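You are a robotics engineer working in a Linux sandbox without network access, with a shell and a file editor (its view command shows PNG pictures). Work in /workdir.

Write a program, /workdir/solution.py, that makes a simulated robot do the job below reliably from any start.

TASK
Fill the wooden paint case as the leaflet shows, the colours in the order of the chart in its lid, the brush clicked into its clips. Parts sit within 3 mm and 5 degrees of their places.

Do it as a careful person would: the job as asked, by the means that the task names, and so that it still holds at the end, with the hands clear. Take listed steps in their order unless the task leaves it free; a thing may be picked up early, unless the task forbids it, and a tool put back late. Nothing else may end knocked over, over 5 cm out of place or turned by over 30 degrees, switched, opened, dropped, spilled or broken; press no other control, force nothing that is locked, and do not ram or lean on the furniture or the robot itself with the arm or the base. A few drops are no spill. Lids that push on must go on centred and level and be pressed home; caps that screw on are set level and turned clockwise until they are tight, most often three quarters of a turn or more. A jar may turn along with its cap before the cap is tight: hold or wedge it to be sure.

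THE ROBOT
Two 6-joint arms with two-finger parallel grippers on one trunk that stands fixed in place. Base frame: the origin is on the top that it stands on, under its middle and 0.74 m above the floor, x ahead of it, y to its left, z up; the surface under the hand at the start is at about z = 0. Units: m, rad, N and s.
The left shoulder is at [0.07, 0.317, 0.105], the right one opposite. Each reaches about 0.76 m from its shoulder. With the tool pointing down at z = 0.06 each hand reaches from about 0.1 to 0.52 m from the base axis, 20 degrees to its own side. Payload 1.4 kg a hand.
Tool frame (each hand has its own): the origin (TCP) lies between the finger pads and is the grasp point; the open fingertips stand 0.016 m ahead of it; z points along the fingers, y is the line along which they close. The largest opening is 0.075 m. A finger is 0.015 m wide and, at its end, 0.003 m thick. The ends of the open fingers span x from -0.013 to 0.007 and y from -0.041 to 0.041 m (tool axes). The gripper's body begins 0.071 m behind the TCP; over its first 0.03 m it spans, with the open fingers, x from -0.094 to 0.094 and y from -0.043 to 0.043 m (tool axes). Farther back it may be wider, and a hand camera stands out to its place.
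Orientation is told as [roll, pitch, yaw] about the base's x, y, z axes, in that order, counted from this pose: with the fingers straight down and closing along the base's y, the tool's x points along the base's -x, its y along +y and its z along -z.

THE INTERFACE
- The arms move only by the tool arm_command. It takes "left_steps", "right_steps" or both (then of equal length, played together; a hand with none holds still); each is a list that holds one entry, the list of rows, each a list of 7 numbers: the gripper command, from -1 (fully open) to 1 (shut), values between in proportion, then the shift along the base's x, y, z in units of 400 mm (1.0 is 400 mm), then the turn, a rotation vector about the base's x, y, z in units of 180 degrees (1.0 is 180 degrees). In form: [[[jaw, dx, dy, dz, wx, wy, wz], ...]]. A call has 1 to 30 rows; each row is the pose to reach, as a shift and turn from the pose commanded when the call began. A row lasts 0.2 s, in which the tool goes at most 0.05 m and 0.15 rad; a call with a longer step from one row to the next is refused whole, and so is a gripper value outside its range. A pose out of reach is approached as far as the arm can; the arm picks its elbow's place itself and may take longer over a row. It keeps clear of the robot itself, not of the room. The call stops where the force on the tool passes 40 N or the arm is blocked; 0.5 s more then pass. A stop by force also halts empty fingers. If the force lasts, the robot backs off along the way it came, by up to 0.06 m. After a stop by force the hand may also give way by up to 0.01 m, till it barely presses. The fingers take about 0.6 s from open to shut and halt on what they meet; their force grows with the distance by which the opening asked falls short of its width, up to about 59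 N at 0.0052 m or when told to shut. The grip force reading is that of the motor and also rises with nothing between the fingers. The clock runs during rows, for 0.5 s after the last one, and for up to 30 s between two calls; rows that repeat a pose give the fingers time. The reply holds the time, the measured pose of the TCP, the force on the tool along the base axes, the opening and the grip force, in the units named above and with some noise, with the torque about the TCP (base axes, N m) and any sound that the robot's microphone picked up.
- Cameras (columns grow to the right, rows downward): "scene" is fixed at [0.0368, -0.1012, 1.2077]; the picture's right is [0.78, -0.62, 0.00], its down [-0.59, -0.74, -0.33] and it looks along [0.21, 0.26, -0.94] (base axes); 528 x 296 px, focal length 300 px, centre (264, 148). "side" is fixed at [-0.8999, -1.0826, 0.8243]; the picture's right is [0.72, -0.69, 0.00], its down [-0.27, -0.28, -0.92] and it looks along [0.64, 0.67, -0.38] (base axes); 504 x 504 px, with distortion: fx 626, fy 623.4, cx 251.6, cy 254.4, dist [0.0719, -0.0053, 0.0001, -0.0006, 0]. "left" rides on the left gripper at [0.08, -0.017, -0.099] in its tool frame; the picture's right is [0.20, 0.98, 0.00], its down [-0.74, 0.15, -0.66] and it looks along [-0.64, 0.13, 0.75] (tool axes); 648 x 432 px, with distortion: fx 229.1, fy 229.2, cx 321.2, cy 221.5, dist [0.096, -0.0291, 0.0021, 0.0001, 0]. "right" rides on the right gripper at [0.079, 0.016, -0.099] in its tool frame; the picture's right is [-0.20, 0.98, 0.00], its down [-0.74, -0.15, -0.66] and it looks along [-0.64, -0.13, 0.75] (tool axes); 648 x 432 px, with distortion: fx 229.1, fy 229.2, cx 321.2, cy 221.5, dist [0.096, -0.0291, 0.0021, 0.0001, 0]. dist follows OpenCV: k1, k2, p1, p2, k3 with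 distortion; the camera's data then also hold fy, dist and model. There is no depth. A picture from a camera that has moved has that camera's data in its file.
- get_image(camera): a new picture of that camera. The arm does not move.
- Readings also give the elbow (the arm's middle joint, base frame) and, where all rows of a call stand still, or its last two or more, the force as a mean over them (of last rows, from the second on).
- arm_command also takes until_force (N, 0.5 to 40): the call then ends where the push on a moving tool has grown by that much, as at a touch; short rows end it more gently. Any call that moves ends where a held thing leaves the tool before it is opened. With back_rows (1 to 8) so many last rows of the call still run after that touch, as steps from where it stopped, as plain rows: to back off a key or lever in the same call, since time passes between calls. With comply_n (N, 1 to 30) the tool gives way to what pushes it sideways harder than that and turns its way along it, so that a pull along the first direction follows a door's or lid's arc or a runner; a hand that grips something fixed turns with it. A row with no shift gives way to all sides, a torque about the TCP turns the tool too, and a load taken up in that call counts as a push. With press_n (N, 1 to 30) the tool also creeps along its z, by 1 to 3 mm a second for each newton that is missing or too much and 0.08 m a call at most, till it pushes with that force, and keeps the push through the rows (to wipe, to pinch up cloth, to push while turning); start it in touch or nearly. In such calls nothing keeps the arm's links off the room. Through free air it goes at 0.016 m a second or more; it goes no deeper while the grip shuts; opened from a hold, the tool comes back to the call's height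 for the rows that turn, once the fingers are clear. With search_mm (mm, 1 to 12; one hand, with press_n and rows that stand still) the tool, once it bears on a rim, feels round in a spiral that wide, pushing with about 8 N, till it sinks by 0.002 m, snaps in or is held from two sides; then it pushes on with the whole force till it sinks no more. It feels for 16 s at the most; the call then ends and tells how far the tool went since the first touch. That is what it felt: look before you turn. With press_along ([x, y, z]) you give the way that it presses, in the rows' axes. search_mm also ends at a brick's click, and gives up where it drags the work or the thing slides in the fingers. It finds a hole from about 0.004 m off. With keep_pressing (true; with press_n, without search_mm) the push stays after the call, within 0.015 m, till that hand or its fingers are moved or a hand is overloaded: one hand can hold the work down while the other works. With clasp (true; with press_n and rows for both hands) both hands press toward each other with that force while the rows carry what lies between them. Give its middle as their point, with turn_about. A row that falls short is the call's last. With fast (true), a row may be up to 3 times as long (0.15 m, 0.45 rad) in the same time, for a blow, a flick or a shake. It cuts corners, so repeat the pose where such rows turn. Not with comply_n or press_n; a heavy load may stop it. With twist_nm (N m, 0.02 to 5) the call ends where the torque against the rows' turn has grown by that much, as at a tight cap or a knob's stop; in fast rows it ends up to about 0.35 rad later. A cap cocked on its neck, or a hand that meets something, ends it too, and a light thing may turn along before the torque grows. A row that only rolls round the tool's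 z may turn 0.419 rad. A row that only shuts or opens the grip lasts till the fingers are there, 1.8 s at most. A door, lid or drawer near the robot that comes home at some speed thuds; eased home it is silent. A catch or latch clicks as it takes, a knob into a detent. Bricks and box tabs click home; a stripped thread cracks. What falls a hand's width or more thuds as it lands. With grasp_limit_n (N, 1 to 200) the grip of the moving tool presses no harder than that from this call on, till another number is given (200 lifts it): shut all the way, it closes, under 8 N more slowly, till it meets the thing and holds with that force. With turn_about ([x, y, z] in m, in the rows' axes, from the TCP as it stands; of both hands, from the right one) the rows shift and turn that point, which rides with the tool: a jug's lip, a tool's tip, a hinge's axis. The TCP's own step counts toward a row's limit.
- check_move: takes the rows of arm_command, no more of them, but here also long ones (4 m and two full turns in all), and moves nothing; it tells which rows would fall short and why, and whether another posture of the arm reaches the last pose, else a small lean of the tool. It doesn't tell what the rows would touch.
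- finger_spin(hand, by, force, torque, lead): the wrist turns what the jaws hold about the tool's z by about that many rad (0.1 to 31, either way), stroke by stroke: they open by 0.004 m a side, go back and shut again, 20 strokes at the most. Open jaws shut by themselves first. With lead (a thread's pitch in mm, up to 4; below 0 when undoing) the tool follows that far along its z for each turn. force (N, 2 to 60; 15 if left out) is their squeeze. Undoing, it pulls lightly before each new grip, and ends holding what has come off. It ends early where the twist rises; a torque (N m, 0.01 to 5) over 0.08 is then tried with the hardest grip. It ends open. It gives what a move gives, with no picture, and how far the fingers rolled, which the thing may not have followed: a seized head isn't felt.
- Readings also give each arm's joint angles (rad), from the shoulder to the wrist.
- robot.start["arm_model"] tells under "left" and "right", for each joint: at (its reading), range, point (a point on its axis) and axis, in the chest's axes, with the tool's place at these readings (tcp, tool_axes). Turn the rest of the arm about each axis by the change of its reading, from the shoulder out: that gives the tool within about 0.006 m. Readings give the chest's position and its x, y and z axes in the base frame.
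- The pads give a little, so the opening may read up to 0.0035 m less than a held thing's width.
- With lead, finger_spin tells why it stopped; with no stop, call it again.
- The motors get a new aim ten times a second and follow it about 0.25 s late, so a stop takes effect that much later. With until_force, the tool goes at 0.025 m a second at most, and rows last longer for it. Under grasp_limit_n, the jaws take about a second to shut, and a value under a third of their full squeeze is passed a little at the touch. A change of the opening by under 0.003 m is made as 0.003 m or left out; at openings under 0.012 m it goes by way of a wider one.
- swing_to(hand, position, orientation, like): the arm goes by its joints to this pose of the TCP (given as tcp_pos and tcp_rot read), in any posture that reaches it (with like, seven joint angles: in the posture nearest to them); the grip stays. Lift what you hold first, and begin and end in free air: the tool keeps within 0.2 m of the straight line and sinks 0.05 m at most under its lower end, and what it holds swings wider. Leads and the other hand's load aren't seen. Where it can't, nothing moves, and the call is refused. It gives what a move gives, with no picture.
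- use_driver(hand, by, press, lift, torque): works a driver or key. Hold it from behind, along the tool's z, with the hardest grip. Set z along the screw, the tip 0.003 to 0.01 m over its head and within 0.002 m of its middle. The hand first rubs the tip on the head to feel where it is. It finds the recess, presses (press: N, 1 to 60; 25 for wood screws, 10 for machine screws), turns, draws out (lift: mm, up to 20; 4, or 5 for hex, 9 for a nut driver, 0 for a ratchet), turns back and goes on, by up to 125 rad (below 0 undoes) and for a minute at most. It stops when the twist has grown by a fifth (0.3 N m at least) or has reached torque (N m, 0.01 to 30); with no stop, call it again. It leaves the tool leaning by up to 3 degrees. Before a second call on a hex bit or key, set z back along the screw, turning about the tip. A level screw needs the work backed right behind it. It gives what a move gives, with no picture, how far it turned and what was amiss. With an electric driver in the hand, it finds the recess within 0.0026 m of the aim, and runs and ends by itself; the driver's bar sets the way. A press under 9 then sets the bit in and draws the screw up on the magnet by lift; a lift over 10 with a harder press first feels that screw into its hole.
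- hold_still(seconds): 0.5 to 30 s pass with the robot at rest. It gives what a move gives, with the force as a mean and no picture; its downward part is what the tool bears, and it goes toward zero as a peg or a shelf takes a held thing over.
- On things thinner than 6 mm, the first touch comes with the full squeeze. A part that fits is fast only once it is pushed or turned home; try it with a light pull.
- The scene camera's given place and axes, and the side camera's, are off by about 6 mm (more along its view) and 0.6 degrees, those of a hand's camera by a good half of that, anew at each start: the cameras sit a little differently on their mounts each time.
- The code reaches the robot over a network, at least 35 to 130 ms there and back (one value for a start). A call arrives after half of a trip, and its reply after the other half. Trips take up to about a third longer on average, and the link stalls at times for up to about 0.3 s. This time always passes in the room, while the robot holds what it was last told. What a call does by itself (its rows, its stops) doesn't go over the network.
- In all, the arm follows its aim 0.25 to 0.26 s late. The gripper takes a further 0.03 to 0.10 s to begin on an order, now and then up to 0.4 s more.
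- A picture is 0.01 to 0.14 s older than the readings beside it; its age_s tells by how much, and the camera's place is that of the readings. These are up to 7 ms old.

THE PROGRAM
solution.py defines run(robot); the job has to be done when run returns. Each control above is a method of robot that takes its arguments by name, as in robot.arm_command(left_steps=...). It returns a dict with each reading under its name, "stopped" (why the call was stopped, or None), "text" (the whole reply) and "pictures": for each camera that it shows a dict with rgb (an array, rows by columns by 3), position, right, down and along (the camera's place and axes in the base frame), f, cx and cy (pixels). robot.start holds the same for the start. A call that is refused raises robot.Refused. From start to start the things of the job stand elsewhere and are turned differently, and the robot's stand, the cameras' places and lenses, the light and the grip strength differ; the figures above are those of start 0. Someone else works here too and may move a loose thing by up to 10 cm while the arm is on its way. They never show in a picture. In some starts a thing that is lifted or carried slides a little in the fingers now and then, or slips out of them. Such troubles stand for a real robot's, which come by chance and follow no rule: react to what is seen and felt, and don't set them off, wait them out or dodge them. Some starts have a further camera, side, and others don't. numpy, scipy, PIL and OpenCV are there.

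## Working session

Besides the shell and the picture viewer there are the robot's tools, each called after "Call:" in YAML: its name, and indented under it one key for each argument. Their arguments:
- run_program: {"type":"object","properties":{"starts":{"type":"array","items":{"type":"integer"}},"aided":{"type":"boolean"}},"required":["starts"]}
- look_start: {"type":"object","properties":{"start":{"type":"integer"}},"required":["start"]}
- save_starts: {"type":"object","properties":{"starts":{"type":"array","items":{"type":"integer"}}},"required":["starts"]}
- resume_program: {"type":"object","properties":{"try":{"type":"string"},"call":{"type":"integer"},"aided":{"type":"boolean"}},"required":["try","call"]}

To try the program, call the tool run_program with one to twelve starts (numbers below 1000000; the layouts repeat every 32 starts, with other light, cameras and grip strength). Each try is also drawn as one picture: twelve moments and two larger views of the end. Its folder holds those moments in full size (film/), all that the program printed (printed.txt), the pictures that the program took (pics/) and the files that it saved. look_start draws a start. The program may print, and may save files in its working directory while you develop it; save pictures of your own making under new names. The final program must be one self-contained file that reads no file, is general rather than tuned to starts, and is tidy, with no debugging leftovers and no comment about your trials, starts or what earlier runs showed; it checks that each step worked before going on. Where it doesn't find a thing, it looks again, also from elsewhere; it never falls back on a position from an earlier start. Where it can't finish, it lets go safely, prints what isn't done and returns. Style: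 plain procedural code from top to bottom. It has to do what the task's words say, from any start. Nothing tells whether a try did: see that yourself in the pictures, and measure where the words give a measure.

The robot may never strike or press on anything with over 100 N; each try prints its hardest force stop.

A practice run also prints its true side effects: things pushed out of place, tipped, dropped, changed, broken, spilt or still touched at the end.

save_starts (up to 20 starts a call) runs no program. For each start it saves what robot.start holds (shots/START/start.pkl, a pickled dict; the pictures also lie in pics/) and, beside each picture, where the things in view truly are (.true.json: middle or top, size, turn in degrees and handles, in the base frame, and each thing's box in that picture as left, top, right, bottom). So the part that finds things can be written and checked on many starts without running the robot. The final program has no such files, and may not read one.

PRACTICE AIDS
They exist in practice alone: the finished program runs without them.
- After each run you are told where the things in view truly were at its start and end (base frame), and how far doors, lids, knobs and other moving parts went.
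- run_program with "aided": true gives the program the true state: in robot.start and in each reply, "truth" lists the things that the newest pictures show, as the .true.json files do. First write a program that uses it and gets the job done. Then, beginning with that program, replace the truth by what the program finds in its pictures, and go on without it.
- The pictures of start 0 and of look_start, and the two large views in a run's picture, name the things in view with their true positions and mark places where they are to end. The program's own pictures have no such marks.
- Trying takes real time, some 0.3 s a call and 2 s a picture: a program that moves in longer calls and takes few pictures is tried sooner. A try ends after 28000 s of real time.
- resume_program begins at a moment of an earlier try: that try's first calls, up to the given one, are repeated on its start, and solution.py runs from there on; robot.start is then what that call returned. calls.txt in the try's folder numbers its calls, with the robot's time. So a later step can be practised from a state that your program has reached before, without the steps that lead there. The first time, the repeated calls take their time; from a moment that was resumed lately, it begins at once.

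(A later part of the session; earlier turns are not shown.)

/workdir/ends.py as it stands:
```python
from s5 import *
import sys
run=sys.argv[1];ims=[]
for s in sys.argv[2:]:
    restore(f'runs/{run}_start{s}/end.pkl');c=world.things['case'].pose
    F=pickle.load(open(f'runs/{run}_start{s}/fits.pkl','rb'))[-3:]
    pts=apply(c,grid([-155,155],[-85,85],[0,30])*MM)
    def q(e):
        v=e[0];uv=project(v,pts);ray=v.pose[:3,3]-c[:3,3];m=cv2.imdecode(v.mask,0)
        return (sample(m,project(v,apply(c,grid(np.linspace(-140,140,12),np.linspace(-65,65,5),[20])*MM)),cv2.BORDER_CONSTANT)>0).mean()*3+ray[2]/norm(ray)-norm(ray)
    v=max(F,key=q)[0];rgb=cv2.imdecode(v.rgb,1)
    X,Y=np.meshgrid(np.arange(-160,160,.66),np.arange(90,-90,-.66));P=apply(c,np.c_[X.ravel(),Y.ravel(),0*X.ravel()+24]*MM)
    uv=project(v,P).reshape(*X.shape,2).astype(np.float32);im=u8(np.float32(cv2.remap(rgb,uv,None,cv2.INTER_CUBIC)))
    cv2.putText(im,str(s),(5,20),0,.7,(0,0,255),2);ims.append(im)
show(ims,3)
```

Call:
run_program:
  starts: [88,120,77,64,65,66,67,69,70,71,78,79]
  aided: true

```text
start 88: the program ran to its end; ended at 2203 s after 776 calls; force stops 0; side effects: none; picture: runs/022_start88/film.png
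truly, at the start (base frame, m): wooden paint case middle [0.433, 0.256, 0.013], turned -63.0 degrees; white pan insert middle [0.259, -0.175, 0.016], turned -71.0 degrees; yellow paint pan middle [0.361, 0.576, 0.008], turned -51.0 degrees; orange paint pan middle [0.22, 0.238, 0.008], turned -151.0 degrees; red paint pan middle [0.188, 0.359, 0.008], turned 85.0 degrees; pink paint pan middle [0.63, 0.163, 0.008], turned -163.0 degrees; purple paint pan middle [0.129, 0.077, 0.008], turned 130.0 degrees; blue paint pan middle [0.537, 0.484, 0.008], turned 13.0 degrees; teal paint pan middle [0.635, 0.478, 0.008], turned -48.0 degrees; green paint pan middle [0.438, -0.017, 0.008], turned 121.0 degrees; gold paint pan middle [0.606, 0.352, 0.008], turned -155.0 degrees; beige paint pan middle [0.437, 0.629, 0.008], turned -49.0 degrees; brown paint pan middle [0.267, 0.031, 0.008], turned -140.0 degrees; grey paint pan middle [0.52, 0.423, 0.008], turned -123.0 degrees; black paint pan middle [0.759, 0.471, 0.008], turned -108.0 degrees; white paint pan middle [0.335, 0.062, 0.008], turned 89.0 degrees
truly, at the end (base frame, m): wooden paint case middle [0.401, 0.278, 0.013], turned -64.0 degrees; white pan insert middle [0.386, 0.307, 0.023], turned -64.0 degrees; yellow paint pan middle [0.381, 0.405, 0.018], turned -64.0 degrees; orange paint pan middle [0.395, 0.378, 0.018], turned -64.0 degrees; red paint pan middle [0.408, 0.351, 0.018], turned -64.0 degrees; pink paint pan middle [0.421, 0.323, 0.018], turned 116.0 degrees; purple paint pan middle [0.434, 0.296, 0.018], turned 116.0 degrees; blue paint pan middle [0.446, 0.269, 0.018], turned -64.0 degrees; teal paint pan middle [0.459, 0.242, 0.018], turned -64.0 degrees; green paint pan middle [0.313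, 0.371, 0.018], turned -64.0 degrees; gold paint pan middle [0.326, 0.344, 0.018], turned -64.0 degrees; beige paint pan middle [0.339, 0.317, 0.018], turned -64.0 degrees; brown paint pan middle [0.352, 0.29, 0.018], turned 116.0 degrees; grey paint pan middle [0.365, 0.263, 0.018], turned -64.0 degrees; black paint pan middle [0.755, 0.469, 0.008], turned -111.0 degrees; white paint pan middle [0.392, 0.209, 0.018], turned 116.0 degrees

start 120: the program ran to its end; ended at 3526 s after 1351 calls; force stops 0; side effects: none; picture: runs/022_start120/film.png
truly, at the start (base frame, m): wooden paint case middle [0.433, 0.256, 0.013], turned -63.0 degrees; white pan insert middle [0.259, -0.175, 0.016], turned -71.0 degrees; yellow paint pan middle [0.361, 0.576, 0.008], turned -51.0 degrees; orange paint pan middle [0.22, 0.238, 0.008], turned -151.0 degrees; red paint pan middle [0.188, 0.359, 0.008], turned 85.0 degrees; pink paint pan middle [0.63, 0.163, 0.008], turned -163.0 degrees; purple paint pan middle [0.129, 0.077, 0.008], turned 130.0 degrees; blue paint pan middle [0.537, 0.484, 0.008], turned 13.0 degrees; teal paint pan middle [0.635, 0.478, 0.008], turned -48.0 degrees; green paint pan middle [0.438, -0.017, 0.008], turned 121.0 degrees; gold paint pan middle [0.606, 0.352, 0.008], turned -155.0 degrees; beige paint pan middle [0.437, 0.629, 0.008], turned -49.0 degrees; brown paint pan middle [0.267, 0.031, 0.008], turned -140.0 degrees; grey paint pan middle [0.52, 0.423, 0.008], turned -123.0 degrees; black paint pan middle [0.759, 0.471, 0.008], turned -108.0 degrees; white paint pan middle [0.335, 0.062, 0.008], turned 89.0 degrees
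truly, at the end (base frame, m): wooden paint case middle [0.434, 0.218, 0.013], turned -62.0 degrees; white pan insert middle [0.419, 0.246, 0.023], turned -62.0 degrees; yellow paint pan middle [0.412, 0.343, 0.018], turned -62.0 degrees; orange paint pan middle [0.425, 0.316, 0.018], turned -62.0 degrees; red paint pan middle [0.439, 0.29, 0.018], turned -62.0 degrees; pink paint pan middle [0.453, 0.263, 0.018], turned 118.0 degrees; purple paint pan middle [0.467, 0.237, 0.018], turned 118.0 degrees; blue paint pan middle [0.48, 0.21, 0.018], turned -62.0 degrees; teal paint pan middle [0.494, 0.183, 0.018], turned -62.0 degrees; green paint pan middle [0.344, 0.308, 0.018], turned 118.0 degrees; gold paint pan middle [0.358, 0.281, 0.018], turned -62.0 degrees; beige paint pan middle [0.372, 0.255, 0.018], turned -62.0 degrees; brown paint pan middle [0.385, 0.228, 0.018], turned 118.0 degrees; grey paint pan middle [0.399, 0.201, 0.018], turned 118.0 degrees; black paint pan middle [0.413, 0.175, 0.018], turned -63.0 degrees; white paint pan middle [0.427, 0.148, 0.018], turned 118.0 degrees

start 77: the program ran to its end; ended at 1339 s after 706 calls; force stops 0; side effects: none; picture: runs/022_start77/film.png
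truly, at the start (base frame, m): wooden paint case middle [0.557, -0.015, 0.013], turned 13.0 degrees; white pan insert middle [0.605, -0.267, 0.016], turned 151.0 degrees; yellow paint pan middle [0.326, 0.466, 0.008], turned -177.0 degrees; orange paint pan middle [0.296, -0.195, 0.008], turned 92.0 degrees; red paint pan middle [0.183, -0.226, 0.008], turned 166.0 degrees; pink paint pan middle [0.444, 0.41, 0.008], turned 57.0 degrees; purple paint pan middle [0.339, -0.102, 0.008], turned 159.0 degrees; blue paint pan middle [0.249, 0.052, 0.008], turned 7.0 degrees; teal paint pan middle [0.346, 0.272, 0.008], turned 123.0 degrees; green paint pan middle [0.244, -0.278, 0.008], turned -34.0 degrees; gold paint pan middle [0.118, 0.046, 0.008], turned 173.0 degrees; beige paint pan middle [0.204, 0.242, 0.008], turned -95.0 degrees; brown paint pan middle [0.231, -0.02, 0.008], turned 27.0 degrees; grey paint pan middle [0.341, 0.406, 0.008], turned -116.0 degrees; black paint pan middle [0.256, 0.34, 0.008], turned -148.0 degrees; white paint pan middle [0.432, -0.385, 0.008], turned 178.0 degrees
truly, at the end (base frame, m): wooden paint case middle [0.522, -0.029, 0.013], turned 11.0 degrees; white pan insert middle [0.49, -0.035, 0.023], turned -169.0 degrees; yellow paint pan middle [0.394, -0.015, 0.018], turned -169.0 degrees; orange paint pan middle [0.423, -0.009, 0.018], turned 11.0 degrees; red paint pan middle [0.452, -0.003, 0.018], turned 11.0 degrees; pink paint pan middle [0.482, 0.003, 0.018], turned 11.0 degrees; purple paint pan middle [0.511, 0.009, 0.018], turned -169.0 degrees; blue paint pan middle [0.541, 0.015, 0.018], turned 11.0 degrees; teal paint pan middle [0.57, 0.02, 0.018], turned 11.0 degrees; green paint pan middle [0.409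, -0.09, 0.018], turned 11.0 degrees; gold paint pan middle [0.438, -0.083, 0.018], turned -169.0 degrees; beige paint pan middle [0.467, -0.077, 0.018], turned -169.0 degrees; brown paint pan middle [0.497, -0.072, 0.018], turned 11.0 degrees; grey paint pan middle [0.526, -0.066, 0.018], turned -169.0 degrees; black paint pan middle [0.556, -0.06, 0.018], turned -169.0 degrees; white paint pan middle [0.585, -0.054, 0.018], turned -169.0 degrees

start 64: the program ran to its end; ended at 1501 s after 732 calls; force stops 0; side effects: none; picture: runs/022_start64/film.png
truly, at the start (base frame, m): wooden paint case middle [0.296, 0.166, 0.013], turned -89.0 degrees; white pan insert middle [0.547, -0.148, 0.016], turned 124.0 degrees; yellow paint pan middle [0.432, 0.56, 0.008], turned -72.0 degrees; orange paint pan middle [0.489, 0.111, 0.008], turned 98.0 degrees; red paint pan middle [0.372, -0.198, 0.008], turned -81.0 degrees; pink paint pan middle [0.15, 0.353, 0.008], turned 165.0 degrees; purple paint pan middle [0.322, -0.031, 0.008], turned 8.0 degrees; blue paint pan middle [0.301, 0.666, 0.008], turned 27.0 degrees; teal paint pan middle [0.096, 0.49, 0.008], turned 62.0 degrees; green paint pan middle [0.359, -0.131, 0.008], turned -131.0 degrees; gold paint pan middle [0.207, 0.429, 0.008], turned 95.0 degrees; beige paint pan middle [0.275, 0.539, 0.008], turned -37.0 degrees; brown paint pan middle [0.142, 0.057, 0.008], turned -37.0 degrees; grey paint pan middle [0.108, 0.147, 0.008], turned 81.0 degrees; black paint pan middle [0.42, 0.205, 0.008], turned 103.0 degrees; white paint pan middle [0.271, -0.133, 0.008], turned 155.0 degrees
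truly, at the end (base frame, m): wooden paint case middle [0.262, 0.164, 0.013], turned -87.0 degrees; white pan insert middle [0.26, 0.197, 0.023], turned 93.0 degrees; yellow paint pan middle [0.292, 0.289, 0.018], turned 93.0 degrees; orange paint pan middle [0.294, 0.259, 0.018], turned 93.0 degrees; red paint pan middle [0.296, 0.229, 0.018], turned -87.0 degrees; pink paint pan middle [0.297, 0.199, 0.018], turned 93.0 degrees; purple paint pan middle [0.299, 0.169, 0.018], turned 93.0 degrees; blue paint pan middle [0.301, 0.139, 0.018], turned -87.0 degrees; teal paint pan middle [0.303, 0.109, 0.018], turned -87.0 degrees; green paint pan middle [0.216, 0.284, 0.018], turned -87.0 degrees; gold paint pan middle [0.218, 0.254, 0.018], turned -87.0 degrees; beige paint pan middle [0.22, 0.224, 0.018], turned 93.0 degrees; brown paint pan middle [0.222, 0.194, 0.018], turned -87.0 degrees; grey paint pan middle [0.223, 0.164, 0.018], turned 93.0 degrees; black paint pan middle [0.225, 0.135, 0.018], turned -87.0 degrees; white paint pan middle [0.227, 0.105, 0.018], turned -87.0 degrees

start 65: the program ran to its end; ended at 1239 s after 640 calls; force stops 0; side effects: none; picture: runs/022_start65/film.png
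truly, at the start (base frame, m): wooden paint case middle [0.412, 0.201, 0.013], turned -27.0 degrees; white pan insert middle [0.472, -0.126, 0.016], turned 71.0 degrees; yellow paint pan middle [0.436, 0.62, 0.008], turned 52.0 degrees; orange paint pan middle [0.127, 0.014, 0.008], turned -30.0 degrees; red paint pan middle [0.121, -0.117, 0.008], turned -124.0 degrees; pink paint pan middle [0.122, 0.403, 0.008], turned 94.0 degrees; purple paint pan middle [0.106, 0.149, 0.008], turned -89.0 degrees; blue paint pan middle [0.205, 0.368, 0.008], turned -111.0 degrees; teal paint pan middle [0.187, 0.546, 0.008], turned 24.0 degrees; green paint pan middle [0.195, 0.054, 0.008], turned 132.0 degrees; gold paint pan middle [0.379, 0.423, 0.008], turned 74.0 degrees; beige paint pan middle [0.145, 0.314, 0.008], turned -118.0 degrees; brown paint pan middle [0.199, 0.216, 0.008], turned -179.0 degrees; grey paint pan middle [0.217, 0.669, 0.008], turned -113.0 degrees; black paint pan middle [0.275, 0.624, 0.008], turned -94.0 degrees; white paint pan middle [0.172, 0.136, 0.008], turned -53.0 degrees
truly, at the end (base frame, m): wooden paint case middle [0.412, 0.201, 0.013], turned -27.0 degrees; white pan insert middle [0.383, 0.214, 0.023], turned 153.0 degrees; yellow paint pan middle [0.32, 0.289, 0.018], turned -27.0 degrees; orange paint pan middle [0.346, 0.275, 0.018], turned -27.0 degrees; red paint pan middle [0.373, 0.262, 0.018], turned -27.0 degrees; pink paint pan middle [0.4, 0.249, 0.018], turned -27.0 degrees; purple paint pan middle [0.427, 0.235, 0.018], turned -27.0 degrees; blue paint pan middle [0.454, 0.221, 0.018], turned 153.0 degrees; teal paint pan middle [0.48, 0.208, 0.018], turned 153.0 degrees; green paint pan middle [0.286, 0.22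, 0.018], turned 153.0 degrees; gold paint pan middle [0.313, 0.207, 0.018], turned 153.0 degrees; beige paint pan middle [0.339, 0.194, 0.018], turned 153.0 degrees; brown paint pan middle [0.366, 0.18, 0.018], turned 153.0 degrees; grey paint pan middle [0.394, 0.168, 0.021], turned 153.0 degrees; black paint pan middle [0.42, 0.154, 0.018], turned 153.0 degrees; white paint pan middle [0.447, 0.14, 0.018], turned -27.0 degrees

start 66: the program ran to its end; ended at 1450 s after 730 calls; force stops 0; side effects: none; picture: runs/022_start66/film.png
truly, at the start (base frame, m): wooden paint case middle [0.255, -0.033, 0.013], turned 159.0 degrees; white pan insert middle [0.671, -0.177, 0.016], turned -85.0 degrees; yellow paint pan middle [0.14, 0.127, 0.008], turned -4.0 degrees; orange paint pan middle [0.156, -0.275, 0.008], turned 108.0 degrees; red paint pan middle [0.382, -0.217, 0.008], turned -5.0 degrees; pink paint pan middle [0.226, 0.332, 0.008], turned -108.0 degrees; purple paint pan middle [0.33, -0.314, 0.008], turned 97.0 degrees; blue paint pan middle [0.365, 0.204, 0.008], turned -155.0 degrees; teal paint pan middle [0.263, 0.541, 0.008], turned 33.0 degrees; green paint pan middle [0.229, -0.259, 0.008], turned 79.0 degrees; gold paint pan middle [0.202, 0.423, 0.008], turned 156.0 degrees; beige paint pan middle [0.193, 0.145, 0.008], turned 135.0 degrees; brown paint pan middle [0.428, -0.335, 0.008], turned -126.0 degrees; grey paint pan middle [0.49, 0.481, 0.008], turned -154.0 degrees; black paint pan middle [0.271, 0.187, 0.008], turned -177.0 degrees; white paint pan middle [0.463, -0.407, 0.008], turned 142.0 degrees
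truly, at the end (base frame, m): wooden paint case middle [0.256, -0.033, 0.013], turned 159.0 degrees; white pan insert middle [0.286, -0.045, 0.023], turned -21.0 degrees; yellow paint pan middle [0.357, -0.113, 0.018], turned -21.0 degrees; orange paint pan middle [0.328, -0.102, 0.018], turned 159.0 degrees; red paint pan middle [0.301, -0.092, 0.018], turned 159.0 degrees; pink paint pan middle [0.273, -0.081, 0.018], turned 159.0 degrees; purple paint pan middle [0.245, -0.07, 0.018], turned -21.0 degrees; blue paint pan middle [0.217, -0.059, 0.018], turned 159.0 degrees; teal paint pan middle [0.189, -0.049, 0.018], turned -21.0 degrees; green paint pan middle [0.384, -0.042, 0.018], turned 159.0 degrees; gold paint pan middle [0.355, -0.031, 0.018], turned 159.0 degrees; beige paint pan middle [0.327, -0.021, 0.018], turned 159.0 degrees; brown paint pan middle [0.299, -0.01, 0.018], turned 159.0 degrees; grey paint pan middle [0.272, 0.001, 0.018], turned 158.0 degrees; black paint pan middle [0.244, 0.011, 0.018], turned 159.0 degrees; white paint pan middle [0.216, 0.022, 0.018], turned -21.0 degrees

start 67: the program ran to its end; ended at 2534 s after 893 calls; force stops 0; side effects: none; picture: runs/022_start67/film.png
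truly, at the start (base frame, m): wooden paint case middle [0.338, 0.022, 0.013], turned -95.0 degrees; white pan insert middle [0.602, -0.072, 0.016], turned 39.0 degrees; yellow paint pan middle [0.295, 0.511, 0.008], turned 68.0 degrees; orange paint pan middle [0.128, -0.15, 0.008], turned 93.0 degrees; red paint pan middle [0.445, -0.166, 0.008], turned -180.0 degrees; pink paint pan middle [0.285, 0.363, 0.008], turned 80.0 degrees; purple paint pan middle [0.406, -0.33, 0.008], turned -178.0 degrees; blue paint pan middle [0.271, 0.45, 0.008], turned -136.0 degrees; teal paint pan middle [0.479, 0.125, 0.008], turned -131.0 degrees; green paint pan middle [0.171, -0.081, 0.008], turned 97.0 degrees; gold paint pan middle [0.354, 0.502, 0.008], turned 179.0 degrees; beige paint pan middle [0.43, 0.448, 0.008], turned -146.0 degrees; brown paint pan middle [0.123, -0.209, 0.008], turned -83.0 degrees; grey paint pan middle [0.143, 0.097, 0.008], turned -128.0 degrees; black paint pan middle [0.23, 0.218, 0.008], turned -30.0 degrees; white paint pan middle [0.226, -0.347, 0.008], turned -120.0 degrees
truly, at the end (base frame, m): wooden paint case middle [0.303, 0.027, 0.013], turned -92.0 degrees; white pan insert middle [0.304, 0.059, 0.023], turned 88.0 degrees; yellow paint pan middle [0.345, 0.148, 0.018], turned 88.0 degrees; orange paint pan middle [0.344, 0.118, 0.018], turned 88.0 degrees; red paint pan middle [0.343, 0.088, 0.018], turned 88.0 degrees; pink paint pan middle [0.342, 0.058, 0.018], turned -92.0 degrees; purple paint pan middle [0.341, 0.028, 0.018], turned -92.0 degrees; blue paint pan middle [0.34, -0.002, 0.018], turned 88.0 degrees; teal paint pan middle [0.339, -0.032, 0.018], turned 88.0 degrees; green paint pan middle [0.269,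 0.151, 0.018], turned 88.0 degrees; gold paint pan middle [0.268, 0.121, 0.018], turned 87.0 degrees; beige paint pan middle [0.267, 0.091, 0.018], turned 88.0 degrees; brown paint pan middle [0.266, 0.061, 0.018], turned 88.0 degrees; grey paint pan middle [0.265, 0.03, 0.018], turned -92.0 degrees; black paint pan middle [0.264, 0.001, 0.018], turned -92.0 degrees; white paint pan middle [0.263, -0.03, 0.018], turned -92.0 degrees

start 69: the program ran to its end; ended at 1353 s after 661 calls; force stops 0; side effects: none; picture: runs/022_start69/film.png
truly, at the start (base frame, m): wooden paint case middle [0.332, -0.082, 0.013], turned -80.0 degrees; white pan insert middle [0.548, -0.404, 0.016], turned 130.0 degrees; yellow paint pan middle [0.41, 0.113, 0.008], turned -62.0 degrees; orange paint pan middle [0.273, -0.379, 0.008], turned -88.0 degrees; red paint pan middle [0.327, -0.406, 0.008], turned -107.0 degrees; pink paint pan middle [0.161, -0.037, 0.008], turned 165.0 degrees; purple paint pan middle [0.119, -0.155, 0.008], turned 72.0 degrees; blue paint pan middle [0.395, 0.199, 0.008], turned 150.0 degrees; teal paint pan middle [0.5, -0.121, 0.008], turned -169.0 degrees; gold paint pan middle [0.258, 0.209, 0.008], turned 147.0 degrees; beige paint pan middle [0.089, 0.011, 0.008], turned -77.0 degrees; brown paint pan middle [0.122, -0.218, 0.008], turned 165.0 degrees; grey paint pan middle [0.504, 0.042, 0.008], turned -61.0 degrees; black paint pan middle [0.316, 0.285, 0.008], turned 103.0 degrees; white paint pan middle [0.529, -0.201, 0.008], turned 175.0 degrees; water dipper middle [0.093, 0.119, 0.017], turned -95.0 degrees
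truly, at the end (base frame, m): wooden paint case middle [0.332, -0.082, 0.013], turned -80.0 degrees; white pan insert middle [0.326, -0.051, 0.023], turned 100.0 degrees; yellow paint pan middle [0.349, 0.044, 0.018], turned -80.0 degrees; orange paint pan middle [0.354, 0.015, 0.018], turned 100.0 degrees; red paint pan middle [0.359, -0.015, 0.018], turned 100.0 degrees; pink paint pan middle [0.364, -0.045, 0.018], turned 100.0 degrees; purple paint pan middle [0.369, -0.074, 0.018], turned 100.0 degrees; blue paint pan middle [0.374, -0.104, 0.018], turned 99.0 degrees; teal paint pan middle [0.379, -0.133, 0.018], turned -81.0 degrees; green paint pan middle [0.274, 0.031, 0.018], turned -80.0 degrees; gold paint pan middle [0.279, 0.002, 0.018], turned 99.0 degrees; beige paint pan middle [0.283, -0.028, 0.018], turned 100.0 degrees; brown paint pan middle [0.289, -0.058, 0.018], turned -80.0 degrees; grey paint pan middle [0.294, -0.087, 0.018], turned -80.0 degrees; black paint pan middle [0.299, -0.116, 0.018], turned 100.0 degrees; white paint pan middle [0.304, -0.146, 0.018], turned 100.0 degrees

start 70: the program ran to its end; ended at 2891 s after 1227 calls; force stops 0; side effects: none; picture: runs/022_start70/film.png
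truly, at the start (base frame, m): wooden paint case middle [0.316, -0.119, 0.013], turned -95.0 degrees; white pan insert middle [0.619, -0.439, 0.016], turned 111.0 degrees; yellow paint pan middle [0.162, 0.181, 0.008], turned 62.0 degrees; orange paint pan middle [0.304, -0.455, 0.008], turned -22.0 degrees; red paint pan middle [0.111, -0.463, 0.008], turned 113.0 degrees; pink paint pan middle [0.571, -0.09, 0.008], turned -120.0 degrees; purple paint pan middle [0.318, -0.551, 0.008], turned 47.0 degrees; blue paint pan middle [0.453, 0.039, 0.008], turned -92.0 degrees; teal paint pan middle [0.292, 0.086, 0.008], turned -22.0 degrees; green paint pan middle [0.241, -0.5, 0.008], turned 102.0 degrees; gold paint pan middle [0.229, 0.109, 0.008], turned -168.0 degrees; beige paint pan middle [0.299, 0.226, 0.008], turned -14.0 degrees; brown paint pan middle [0.261, -0.326, 0.008], turned -122.0 degrees; grey paint pan middle [0.306, 0.147, 0.008], turned -90.0 degrees; black paint pan middle [0.39, 0.261, 0.008], turned 8.0 degrees; white paint pan middle [0.154, -0.231, 0.008], turned 131.0 degrees
truly, at the end (base frame, m): wooden paint case middle [0.365, -0.111, 0.013], turned -94.0 degrees; white pan insert middle [0.367, -0.08, 0.023], turned 86.0 degrees; yellow paint pan middle [0.41, 0.008, 0.018], turned -94.0 degrees; orange paint pan middle [0.408, -0.022, 0.018], turned 86.0 degrees; red paint pan middle [0.406, -0.052, 0.018], turned -94.0 degrees; pink paint pan middle [0.404, -0.082, 0.018], turned -94.0 degrees; purple paint pan middle [0.402, -0.112, 0.018], turned -94.0 degrees; blue paint pan middle [0.401, -0.142, 0.018], turned -94.0 degrees; teal paint pan middle [0.398, -0.172, 0.018], turned 86.0 degrees; green paint pan middle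 [0.335, 0.012, 0.018], turned -94.0 degrees; gold paint pan middle [0.332, -0.017, 0.018], turned 86.0 degrees; beige paint pan middle [0.33, -0.047, 0.018], turned -94.0 degrees; brown paint pan middle [0.328, -0.077, 0.018], turned -94.0 degrees; grey paint pan middle [0.326, -0.107, 0.018], turned -94.0 degrees; black paint pan middle [0.324, -0.137, 0.018], turned -94.0 degrees; white paint pan middle [0.322, -0.167, 0.018], turned 86.0 degrees

start 71: the program ran to its end; ended at 3246 s after 1351 calls; force stops 0; side effects: none; picture: runs/022_start71/film.png
truly, at the start (base frame, m): wooden paint case middle [0.318, 0.152, 0.013], turned -90.0 degrees; white pan insert middle [0.601, -0.099, 0.016], turned 142.0 degrees; yellow paint pan middle [0.239, 0.514, 0.008], turned 127.0 degrees; orange paint pan middle [0.181, -0.039, 0.008], turned 2.0 degrees; red paint pan middle [0.432, -0.03, 0.008], turned -179.0 degrees; pink paint pan middle [0.273, 0.36, 0.008], turned 47.0 degrees; purple paint pan middle [0.295, -0.051, 0.008], turned 115.0 degrees; blue paint pan middle [0.521, 0.168, 0.008], turned 108.0 degrees; teal paint pan middle [0.58, 0.217, 0.008], turned -40.0 degrees; green paint pan middle [0.371, -0.316, 0.008], turned 120.0 degrees; gold paint pan middle [0.164, 0.4, 0.008], turned -6.0 degrees; beige paint pan middle [0.401, 0.43, 0.008], turned 96.0 degrees; brown paint pan middle [0.198, -0.211, 0.008], turned 125.0 degrees; grey paint pan middle [0.404, 0.618, 0.008], turned -173.0 degrees; black paint pan middle [0.455, 0.223, 0.008], turned 75.0 degrees; white paint pan middle [0.165, 0.146, 0.008], turned -2.0 degrees
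truly, at the end (base frame, m): wooden paint case middle [0.327, 0.114, 0.013], turned -86.0 degrees; white pan insert middle [0.315, 0.145, 0.033], turned 94.0 degrees; yellow paint pan middle [0.345, 0.237, 0.023], turned -86.0 degrees; orange paint pan middle [0.348, 0.207, 0.022], turned 94.0 degrees; red paint pan middle [0.35, 0.177, 0.022], turned -86.0 degrees; pink paint pan middle [0.354, 0.147, 0.025], turned -86.0 degrees; purple paint pan middle [0.354, 0.118, 0.022], turned 94.0 degrees; blue paint pan middle [0.357, 0.087, 0.022], turned 94.0 degrees; teal paint pan middle [0.359, 0.058, 0.022], turned -86.0 degrees; green paint pan middle [0.27, 0.231, 0.034], turned -86.0 degrees; gold paint pan middle [0.272, 0.201, 0.034], turned -86.0 degrees; beige paint pan middle [0.275, 0.171, 0.034], turned -86.0 degrees; brown paint pan middle [0.277, 0.142, 0.034], turned 94.0 degrees; grey paint pan middle [0.279, 0.112, 0.034], turned 94.0 degrees; black paint pan middle [0.281, 0.082, 0.034], turned -86.0 degrees; white paint pan middle [0.284, 0.052, 0.034], turned -86.0 degrees

start 78: the program ran to its end; ended at 1421 s after 765 calls; force stops 0; side effects: none; picture: runs/022_start78/film.png
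truly, at the start (base frame, m): wooden paint case middle [0.341, 0.096, 0.013], turned -84.0 degrees; white pan insert middle [0.564, -0.216, 0.016], turned -67.0 degrees; yellow paint pan middle [0.363, 0.411, 0.008], turned -54.0 degrees; orange paint pan middle [0.377, -0.173, 0.008], turned -70.0 degrees; red paint pan middle [0.563, 0.003, 0.008], turned -168.0 degrees; pink paint pan middle [0.531, 0.113, 0.008], turned -45.0 degrees; purple paint pan middle [0.292, -0.295, 0.008], turned -87.0 degrees; blue paint pan middle [0.174, 0.274, 0.008], turned -56.0 degrees; teal paint pan middle [0.355, 0.54, 0.008], turned -3.0 degrees; green paint pan middle [0.476, 0.009, 0.008], turned -54.0 degrees; gold paint pan middle [0.182, 0.119, 0.008], turned 110.0 degrees; beige paint pan middle [0.346, 0.303, 0.008], turned 136.0 degrees; brown paint pan middle [0.128, -0.008, 0.008], turned 151.0 degrees; grey paint pan middle [0.485, 0.556, 0.008], turned 10.0 degrees; black paint pan middle [0.167, 0.333, 0.008], turned -11.0 degrees; white paint pan middle [0.308, -0.197, 0.008], turned -148.0 degrees
truly, at the end (base frame, m): wooden paint case middle [0.307, 0.094, 0.013], turned -81.0 degrees; white pan insert middle [0.302, 0.126, 0.023], turned -81.0 degrees; yellow paint pan middle [0.326, 0.22, 0.018], turned 99.0 degrees; orange paint pan middle [0.33, 0.191, 0.018], turned -81.0 degrees; red paint pan middle [0.334, 0.161, 0.018], turned -81.0 degrees; pink paint pan middle [0.339, 0.131, 0.018], turned -81.0 degrees; purple paint pan middle [0.344, 0.102, 0.018], turned 99.0 degrees; blue paint pan middle [0.348, 0.072, 0.018], turned 99.0 degrees; teal paint pan middle [0.353, 0.042, 0.018], turned -81.0 degrees; green paint pan middle [0.251,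 0.209, 0.018], turned 99.0 degrees; gold paint pan middle [0.255, 0.179, 0.018], turned 99.0 degrees; beige paint pan middle [0.259, 0.149, 0.018], turned 98.0 degrees; brown paint pan middle [0.264, 0.12, 0.018], turned 98.0 degrees; grey paint pan middle [0.269, 0.09, 0.018], turned -82.0 degrees; black paint pan middle [0.273, 0.061, 0.018], turned 98.0 degrees; white paint pan middle [0.278, 0.031, 0.018], turned -81.0 degrees

start 79: the program ran to its end; ended at 1677 s after 856 calls; force stops 0; side effects: none; picture: runs/022_start79/film.png
truly, at the start (base frame, m): wooden paint case middle [0.536, -0.014, 0.013], turned -173.0 degrees; white pan insert middle [0.553, -0.382, 0.016], turned -163.0 degrees; yellow paint pan middle [0.362, 0.141, 0.008], turned 178.0 degrees; orange paint pan middle [0.166, -0.052, 0.008], turned 83.0 degrees; red paint pan middle [0.13, 0.016, 0.008], turned -57.0 degrees; pink paint pan middle [0.422, 0.201, 0.008], turned 15.0 degrees; purple paint pan middle [0.241, -0.009, 0.008], turned 168.0 degrees; blue paint pan middle [0.358, 0.33, 0.008], turned -72.0 degrees; teal paint pan middle [0.064, 0.111, 0.008], turned 125.0 degrees; green paint pan middle [0.237, -0.283, 0.008], turned 127.0 degrees; gold paint pan middle [0.486, 0.403, 0.008], turned 154.0 degrees; beige paint pan middle [0.28, 0.109, 0.008], turned 96.0 degrees; brown paint pan middle [0.204, 0.066, 0.008], turned 27.0 degrees; grey paint pan middle [0.236, 0.269, 0.008], turned 19.0 degrees; black paint pan middle [0.29, 0.388, 0.008], turned 87.0 degrees; white paint pan middle [0.475, -0.176, 0.008], turned 128.0 degrees
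truly, at the end (base frame, m): wooden paint case middle [0.52, 0.023, 0.013], turned -169.0 degrees; white pan insert middle [0.552, 0.03, 0.023], turned -169.0 degrees; yellow paint pan middle [0.648, 0.01, 0.018], turned -169.0 degrees; orange paint pan middle [0.618, 0.005, 0.018], turned 11.0 degrees; red paint pan middle [0.589, -0.001, 0.018], turned -169.0 degrees; pink paint pan middle [0.559, -0.007, 0.018], turned 11.0 degrees; purple paint pan middle [0.53, -0.013, 0.018], turned -169.0 degrees; blue paint pan middle [0.5, -0.019, 0.018], turned -169.0 degrees; teal paint pan middle [0.471, -0.025, 0.018], turned 11.0 degrees; green paint pan middle [0.633, 0.085, 0.018], turned -169.0 degrees; gold paint pan middle [0.603, 0.079, 0.018], turned -169.0 degrees; beige paint pan middle [0.574, 0.073, 0.018], turned 11.0 degrees; brown paint pan middle [0.544, 0.067, 0.018], turned 11.0 degrees; grey paint pan middle [0.514, 0.061, 0.018], turned 11.0 degrees; black paint pan middle [0.485, 0.055, 0.018], turned 11.0 degrees; white paint pan middle [0.456, 0.05, 0.018], turned -169.0 degrees
```

```bash
cd /workdir && cp -r src src_022; for s in 88 120 77 64 65 66 67 69 70 71 78 79; do echo "== $s: $(grep -E '^PLAN' runs/022_start$s/log.txt) $(grep -cE 'PRINT' runs/022_start$s/log.txt) prints; $(grep -E '^DONE|^CAP|^CRASH' runs/022_start$s/log.txt | tr '\n' ' ')"; done; python3 ends.py 022 88 120 77 64 65 66 67 69 70 71 78 79
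```

```text
== 88: PLAN {} 44 prints; DONE 17 ['black', 'second dipper'] 
== 120: PLAN {} 22 prints; CAP DONE 18 ['second dipper'] 
== 77: PLAN {} 2 prints; DONE 19 [] 
== 64: PLAN {'purple': 'seat', 'brush': 'case'} 4 prints; DONE 19 [] 
== 65: PLAN {'grey': 'seat', 'brush': 'table'} 9 prints; DONE 19 [] 
== 66: PLAN {'gold': 'seat', 'brush': 'rest'} 4 prints; DONE 19 [] 
== 67: PLAN {'grey': 'seat', 'brush': 'rest'} 29 prints; DONE 18 ['brush'] 
== 69: PLAN {'beige': 'seat', 'brush': 'rest'} 3 prints; DONE 19 [] 
== 70: PLAN {'black': 'seat', 'brush': 'case'} 19 prints; DONE 18 ['brush'] 
== 71: PLAN {'eraser': 'seat', 'brush': 'case'} 24 prints; CAP DONE 18 ['brush'] 
== 78: PLAN {'blue': 'seat', 'brush': 'rest'} 3 prints; DONE 19 [] 
== 79: PLAN {'teal': 'seat', 'brush': 'rest'} 6 prints; DONE 19 [] 
```

View /workdir/v/a.png

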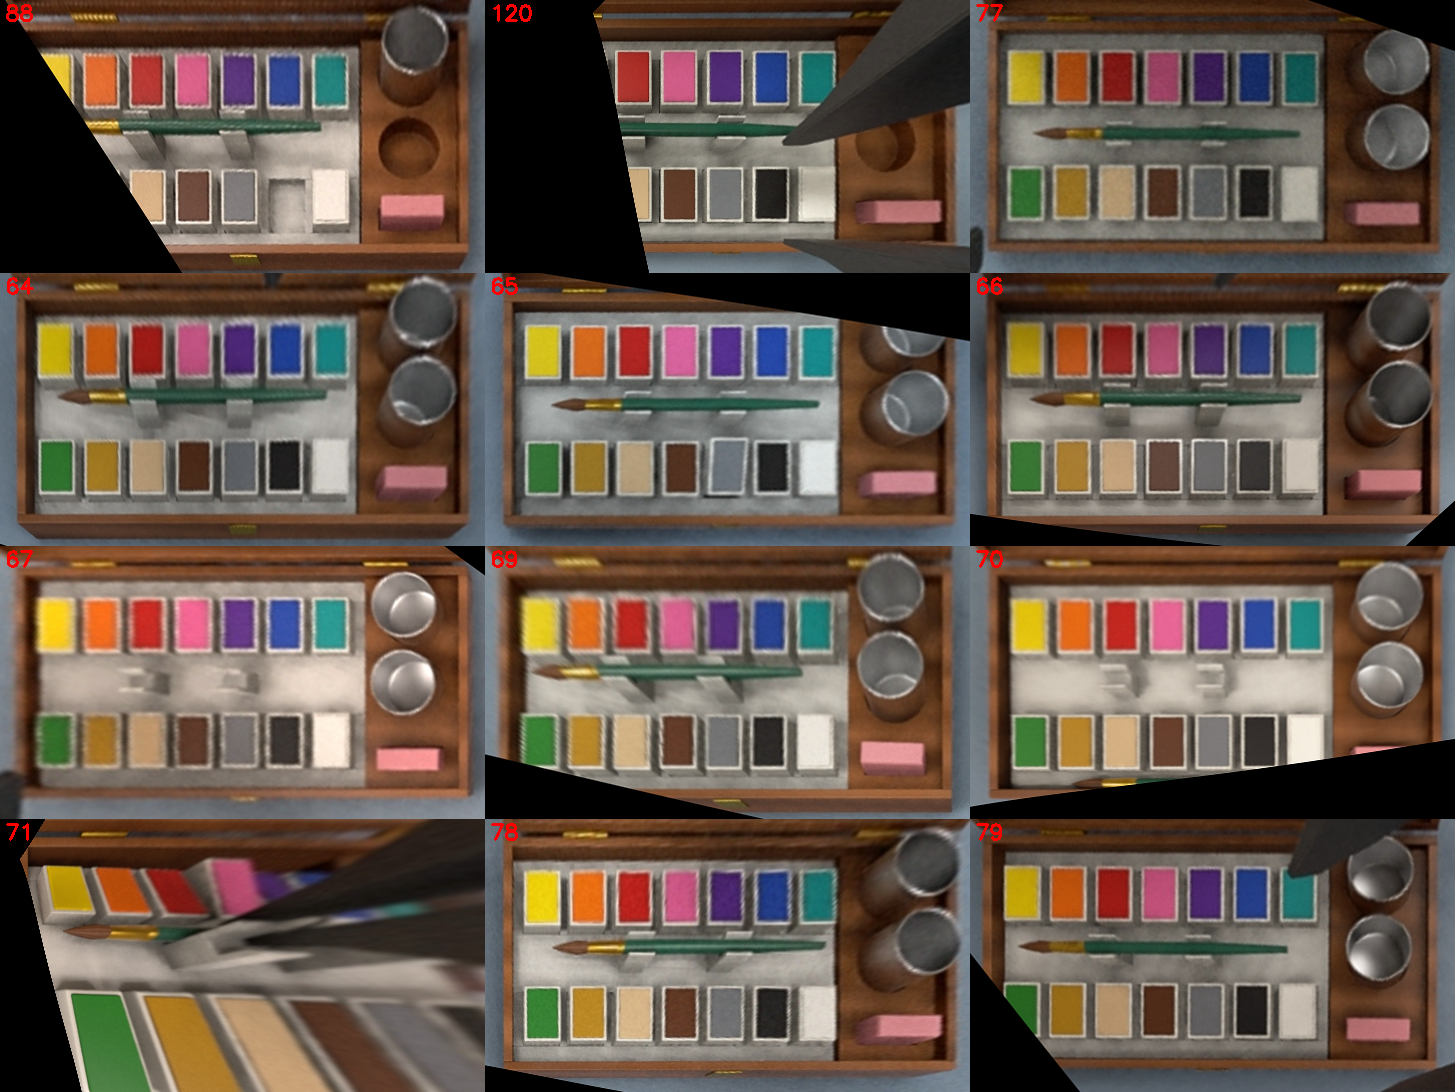

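```bash
cd /workdir && cat dig.sh; echo; grep -nE "PRINT|DRAG|dragged|SLIDE|slid|better|DROP|FALLEN|LOST" runs/022_start88/log.txt | cut -c1-170 | awk '{k=$2$4$5$6$7$8; if(k!=p)print; p=k}' | head -60
```

```text
#!/bin/bash
# ./dig.sh RUN starts... : the unusual lines of the logs
r=$1; shift
for s in "$@"; do f=runs/${r}_start$s/log.txt; echo "== $s: $(grep -c ' IN ' $f) ins, $(grep -c MISSED $f) missed, $(grep -c SLID\  $f) slid, $(grep -c 'via spot' $f) via; $(tail -1 $f)"
grep -E "PRINT|!!|LOST|SLIDE|slid |CRASH|CAP|NO WAY|CLICK|FALLEN|seat [a-z ]+ False|missing \['" $f | grep -v "heard: snap" | sed -E 's/^ +//; s/ TRUE.*//' | cut -c1-${W:-110} | head -${N:-14}; done

61:   better case pose True 3.1s
62:SLIDE 176 [-36.4 -21.0 0.0 0.0 -0.0 0.0] []
66:   slid [2.1 1.7 0.9 0.2 -0.1 -0.7]
103:   LOST second dipper (0.17, 0.98)
237:   better case pose True 5.4s
238:SLIDE 500 [79.8 20.7 -0.2 0.0 -0.0 -0.0] []
242:   slid [0.5 0.1 -1.0 0.1 0.2 0.3]
244:   better case pose False 5.5s
245:DRAG 524 black 12.5 true [0.759, 0.471, 0.008] tilt 0 in case frame [-93.2 383.7 8.0]
247:   LOST black (0.9, 1.0)
248:   dragged true [0.758, 0.471, 0.008] tilt 0 in case frame [-93.7 382.8 8.0]
252:   better case pose False 5.7s
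253:DRAG 536 black 12.7 true [0.758, 0.471, 0.008] tilt 0 in case frame [-93.7 382.8 8.0]
255:   LOST black (0.93, 0.98)
256:   dragged true [0.758, 0.47, 0.008] tilt 0 in case frame [-92.8 382.4 8.0]
260:   better case pose False 5.2s
261:DRAG 547 black 12.7 true [0.758, 0.47, 0.008] tilt 0 in case frame [-92.8 382.4 8.0]
263:   LOST black (0.96, 1.0)
264:   dragged true [0.756, 0.469, 0.008] tilt 0 in case frame [-92.7 380.1 8.0]
268:   better case pose False 5.4s
269:DRAG 556 black 12.9 true [0.756, 0.469, 0.008] tilt 0 in case frame [-92.7 380.1 8.0]
271:   LOST black (0.92, 1.0)
272:   dragged true [0.755, 0.469, 0.008] tilt 0 in case frame [-93.2 379.2 8.0]
276:   better case pose False 3.5s
277:PRINT 569 the black cannot be gripped
279:   better case pose False 3.5s
280:PRINT 570 the black cannot be gripped
282:   better case pose False 3.5s
283:PRINT 571 the black cannot be gripped
313:   better case pose False 17.7s
314:PRINT 615 the second dipper cannot be gripped
316:   better case pose False 18.2s
317:PRINT 616 the second dipper cannot be gripped
319:   better case pose False 18.1s
320:PRINT 617 the second dipper cannot be gripped
322:   better case pose False 18.3s
323:PRINT 618 the second dipper cannot be gripped
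325:   better case pose False 18.8s
326:PRINT 619 the second dipper cannot be gripped
328:   better case pose False 18.2s
329:PRINT 620 the second dipper cannot be gripped
331:   better case pose False 18.0s
332:PRINT 621 the second dipper cannot be gripped
334:   better case pose False 17.9s
335:PRINT 622 the second dipper cannot be gripped
351:   better case pose True 13.2s
352:SLIDE 643 [-78.8 -23.6 0.2 0.0 -0.0 -0.0] []
356:   slid [3.2 -0.4 0.3 -0.2 -0.0 -0.8]
358:   better case pose False 12.4s
408:   better case pose False 3.3s
409:PRINT 722 the black cannot be gripped
411:   better case pose False 3.2s
412:PRINT 723 the black cannot be gripped
414:   better case pose False 3.4s
415:PRINT 724 the black cannot be gripped
417:   better case pose False 3.4s
418:PRINT 725 the black cannot be gripped
420:   better case pose False 3.4s
421:PRINT 726 the black cannot be gripped
423:   better case pose False 3.4s
```

```bash
cd /workdir && sed -n '95,112p' runs/022_start88/log.txt | cut -c1-150; echo ...; grep -nE "dipper" runs/022_start88/log.txt | grep -v "cannot be" | cut -c1-170 | head -20; echo; echo == 120; grep -nE "PRINT|DRAG|dragged|SLIDE|slid |DROP|FALLEN|LOST|DOWN" runs/022_start120/log.txt | cut -c1-150 | awk '{k=$2$4$5$6$7$8; if(k!=p)print; p=k}' | head -60
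```

```text
   c251 loc insert (0.96, 0.56) [0.0 0.2 -0.2 -0.0 0.1 0.0] rel [-0.4 3.5 11.3 8.2 -2.0 -0.7]
   pecks ['[1.2 0.7 0.3]', '[-0.1 -1.7 -3.3]']
   c254 load [0.98, 0.98]  [0.5 0.0 -0.8 -0.1 0.2 -0.1] w35.0 F [1.3 -1.0 2.6]
   c254 loc insert (0.95, 0.55) [0.5 -0.5 -0.4 0.0 -0.0 -0.1] rel [0.6 -0.0 0.1 -0.2 0.3 -0.1]
   c254 IN purple [0.6 0.1 0.4] ok
   c258 loc insert (0.98, 0.62) [-0.3 0.1 -0.0 0.1 0.1 0.0] 
   c258 seat purple True n1  0.99/0.85 [0.4 -0.0 0.1 -0.1 -0.3] 0.99/0.85 [1.1 0.1 -0.2 0.1 -1.3] TRUE [0.9 0.3 -1.5]
blue call 258 ('left', 10.5, 'w', 25, 'lean', -12, '', 'via spot') 1.0s
   LOST second dipper (0.17, 0.98)
   c261 loc blue (0.93, 1.0) [0.1 -0.8 -0.4 -0.2 -0.0 -0.1] 
   c264 loc blue (0.92, 1.0) [-0.4 1.1 -0.5 0.0 -0.0 0.0] 
   c271 load [0.85, 0.89]  [-3.5 0.7 -1.3 0.4 1.9 -0.7] w23.2 F [2.8 1.1 -0.1]
   c274 load [0.87, 0.91] SLID [-3.8 1.0 -1.1 2.5 2.7 -1.1] w23.2 F [0.4 -0.1 -0.9]
   c280 loc blue (0.98, 1.0) [0.6 -2.5 0.3 -0.4 0.0 -0.4] 
   c280 DOWN blue False true [0.227, -0.135, 0.008] tilt 0 in case frame [295.8 -337.9 8.0]
blue call 280 ('left', 2.0, 'w', 36, 'lean', -16, '', '') 0.2s
   c282 loc blue (1.0, 1.0) [0.1 -0.0 0.2 0.1 -0.7 0.0] 
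   c285 loc blue (1.0, 1.0) [1.6 -1.1 -0.1 0.2 0.3 -0.2] 
...
103:   LOST second dipper (0.17, 0.98)
298:first dipper call 595 ('left', 1.9, 'w', 40, 'lean', -32, '', '') 0.5s
299:   c597 loc first dipper (0.8, 1.0) [2.2 0.6 0.6 -0.5 0.2 -0.0] 
300:   c599 loc first dipper (0.67, 1.0) [0.7 0.2 -0.1 -0.3 -0.2 0.0] 
309:   c611 IN first dipper [1.0 -0.0 0.9] ok
311:   c615 seat first dipper True n1  0.94/1.00 [0.1 -0.8 0.3 0.0 -0.4] 0.92/1.00 [-0.2 -1.4 0.5 -0.3 -0.4] 
312:second dipper call 615 None 2.9s
315:second dipper call 616 None 4.4s
318:second dipper call 617 None 3.5s
321:second dipper call 618 None 3.5s
324:second dipper call 619 None 3.2s
327:second dipper call 620 None 3.2s
330:second dipper call 621 None 2.8s
333:second dipper call 622 None 3.6s
403:   c722 seat first dipper True n1  0.89/1.00 [0.8 0.0 -0.5 -0.9 -0.3] 0.89/1.00 [2.0 -0.1 -0.7 -1.3 -2.6] 
431:second dipper call 730 None 3.3s
434:second dipper call 731 None 4.1s
437:second dipper call 732 None 3.8s
440:second dipper call 733 None 2.8s
443:second dipper call 734 None 3.4s

== 120
74:SLIDE 189 [-36.4 -21.0 0.0 -0.0 0.0 -0.0] []
78:   slid [3.9 2.8 0.3 0.2 0.0 -0.8]
85:   c229 DOWN pink False true [0.365, -0.098, 0.008] tilt 0 in case frame [320.8 -197.6 8.0]
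126:   c296 DOWN blue False true [0.22, 0.493, 0.008] tilt 0 in case frame [-273.9 -68.9 8.0]
181:   c394 DOWN gold False true [0.221, 0.18, 0.008] tilt 0 in case frame [7.8 -205.2 8.0]
232:   c483 DOWN grey False true [0.151, 0.49, 0.008] tilt 0 in case frame [-301.0 -131.3 8.0]
249:SLIDE 503 [71.8 -0.4 0.0 0.0 -0.0 0.0] []
253:   slid [-2.8 2.2 -0.0 0.3 0.1 1.2]
256:DRAG 525 black 12.7 true [0.759, 0.471, 0.008] tilt 0 in case frame [-70.8 405.7 8.0]
258:   LOST black (0.89, 0.97)
259:   dragged true [0.758, 0.471, 0.008] tilt 0 in case frame [-71.3 404.9 8.0]
264:DRAG 539 black 12.7 true [0.758, 0.471, 0.008] tilt 0 in case frame [-71.3 404.9 8.0]
266:   LOST black (0.9, 1.0)
267:   dragged true [0.758, 0.471, 0.008] tilt 0 in case frame [-71.3 404.9 8.0]
272:DRAG 549 black 12.7 true [0.758, 0.471, 0.008] tilt 0 in case frame [-71.3 404.9 8.0]
274:   LOST black (0.92, 1.0)
275:   dragged true [0.757, 0.471, 0.008] tilt 0 in case frame [-71.7 404.0 8.0]
280:DRAG 558 black 12.7 true [0.757, 0.471, 0.008] tilt 0 in case frame [-71.7 404.0 8.0]
282:   LOST black (0.92, 1.0)
283:   dragged true [0.756, 0.471, 0.008] tilt 0 in case frame [-72.2 403.1 8.0]
288:DRAG 568 black 12.7 true [0.756, 0.471, 0.008] tilt 0 in case frame [-72.2 403.1 8.0]
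290:   LOST black (0.94, 1.0)
291:   dragged true [0.755, 0.471, 0.008] tilt 0 in case frame [-72.7 402.2 8.0]
296:DRAG 578 black 12.7 true [0.755, 0.471, 0.008] tilt 0 in case frame [-72.7 402.2 8.0]
298:   LOST black (0.89, 1.0)
299:   dragged true [0.755, 0.471, 0.008] tilt 0 in case frame [-72.7 402.2 8.0]
304:DRAG 588 black 12.7 true [0.755, 0.471, 0.008] tilt 0 in case frame [-72.7 402.2 8.0]
306:   LOST black (0.96, 1.0)
307:   dragged true [0.753, 0.471, 0.008] tilt 0 in case frame [-73.6 400.4 8.0]
347:PRINT 682 the second dipper cannot be found
351:PRINT 706 the second dipper cannot be found
355:PRINT 729 the second dipper cannot be found
359:PRINT 754 the second dipper cannot be found
363:PRINT 779 the second dipper cannot be found
367:PRINT 801 the second dipper cannot be found
371:PRINT 825 the second dipper cannot be found
375:PRINT 842 the second dipper cannot be found
397:   c888 DOWN brush False 
442:DRAG 929 black 12.7 true [0.753, 0.471, 0.008] tilt 0 in case frame [-73.6 400.4 8.0]
444:   LOST black (0.88, 0.94)
445:   dragged true [0.752, 0.47, 0.008] tilt 0 in case frame [-73.2 399.1 8.0]
450:DRAG 939 black 12.7 true [0.752, 0.47, 0.008] tilt 0 in case frame [-73.2 399.1 8.0]
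452:   LOST black (0.98, 1.0)
453:   dragged true [0.749, 0.468, 0.008] tilt 0 in case frame [-72.9 395.5 8.0]
455:   c962 FALLEN black on_table 0.53 ('[769.3 456.5 0.0]', 'up', '[0.0 0.0 1.0]') last [695.5 444.6 -0.8] true [0.749, 0.468, 0.008] tilt 0 in case 
456:   c962 FALLEN black in_case 0 False last [695.5 444.6 -0.8] true [0.749, 0.468, 0.008] tilt 0 in case frame [-72.9 395.5 8.0] 0.0s
459:PRINT 962 the black cannot be found
461:   c980 FALLEN black on_table 0.42 ('[737.8 222.3 18.0]', 'up', '[0.0 -1.0 0.0]') last [695.5 444.6 -0.8] true [0.749, 0.468, 0.008] tilt 0 in cas
462:   c980 FALLEN black in_case 0 False last [695.5 444.6 -0.8] true [0.749, 0.468, 0.008] tilt 0 in case frame [-72.9 395.5 8.0] 0.0s
465:PRINT 980 the black cannot be found
467:   c1000 FALLEN black on_table 0.34 ('[1018.2 453.7 12.0]', 'up', '[1.0 0.0 0.0]') last [695.5 444.6 -0.8] true [0.749, 0.468, 0.008] tilt 0 in ca
468:   c1000 FALLEN black in_case 0 False last [695.5 444.6 -0.8] true [0.749, 0.468, 0.008] tilt 0 in case frame [-72.9 395.5 8.0] 0.0s
471:PRINT 1000 the black cannot be found
473:   c1025 FALLEN black on_table 0.47 ('[747.8 251.1 12.0]', 'up', '[-1.0 0.0 0.0]') last [695.5 444.6 -0.8] true [0.749, 0.468, 0.008] tilt 0 in ca
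474:   c1025 FALLEN black in_case 0 False last [695.5 444.6 -0.8] true [0.749, 0.468, 0.008] tilt 0 in case frame [-72.9 395.5 8.0] 0.0s
477:PRINT 1025 the black cannot be found
479:   c1051 FALLEN black on_table 0.44 ('[768.5 463.5 12.0]', 'up', '[-1.0 0.0 0.0]') last [695.5 444.6 -0.8] true [0.749, 0.468, 0.008] tilt 0 in ca
480:   c1051 FALLEN black in_case 0 False last [695.5 444.6 -0.8] true [0.749, 0.468, 0.008] tilt 0 in case frame [-72.9 395.5 8.0] 0.0s
483:PRINT 1051 the black cannot be found
485:   c1074 FALLEN black on_table 0.52 ('[761.6 462.2 0.0]', 'up', '[0.0 0.0 1.0]') last [695.5 444.6 -0.8] true [0.749, 0.468, 0.008] tilt 0 in case
```

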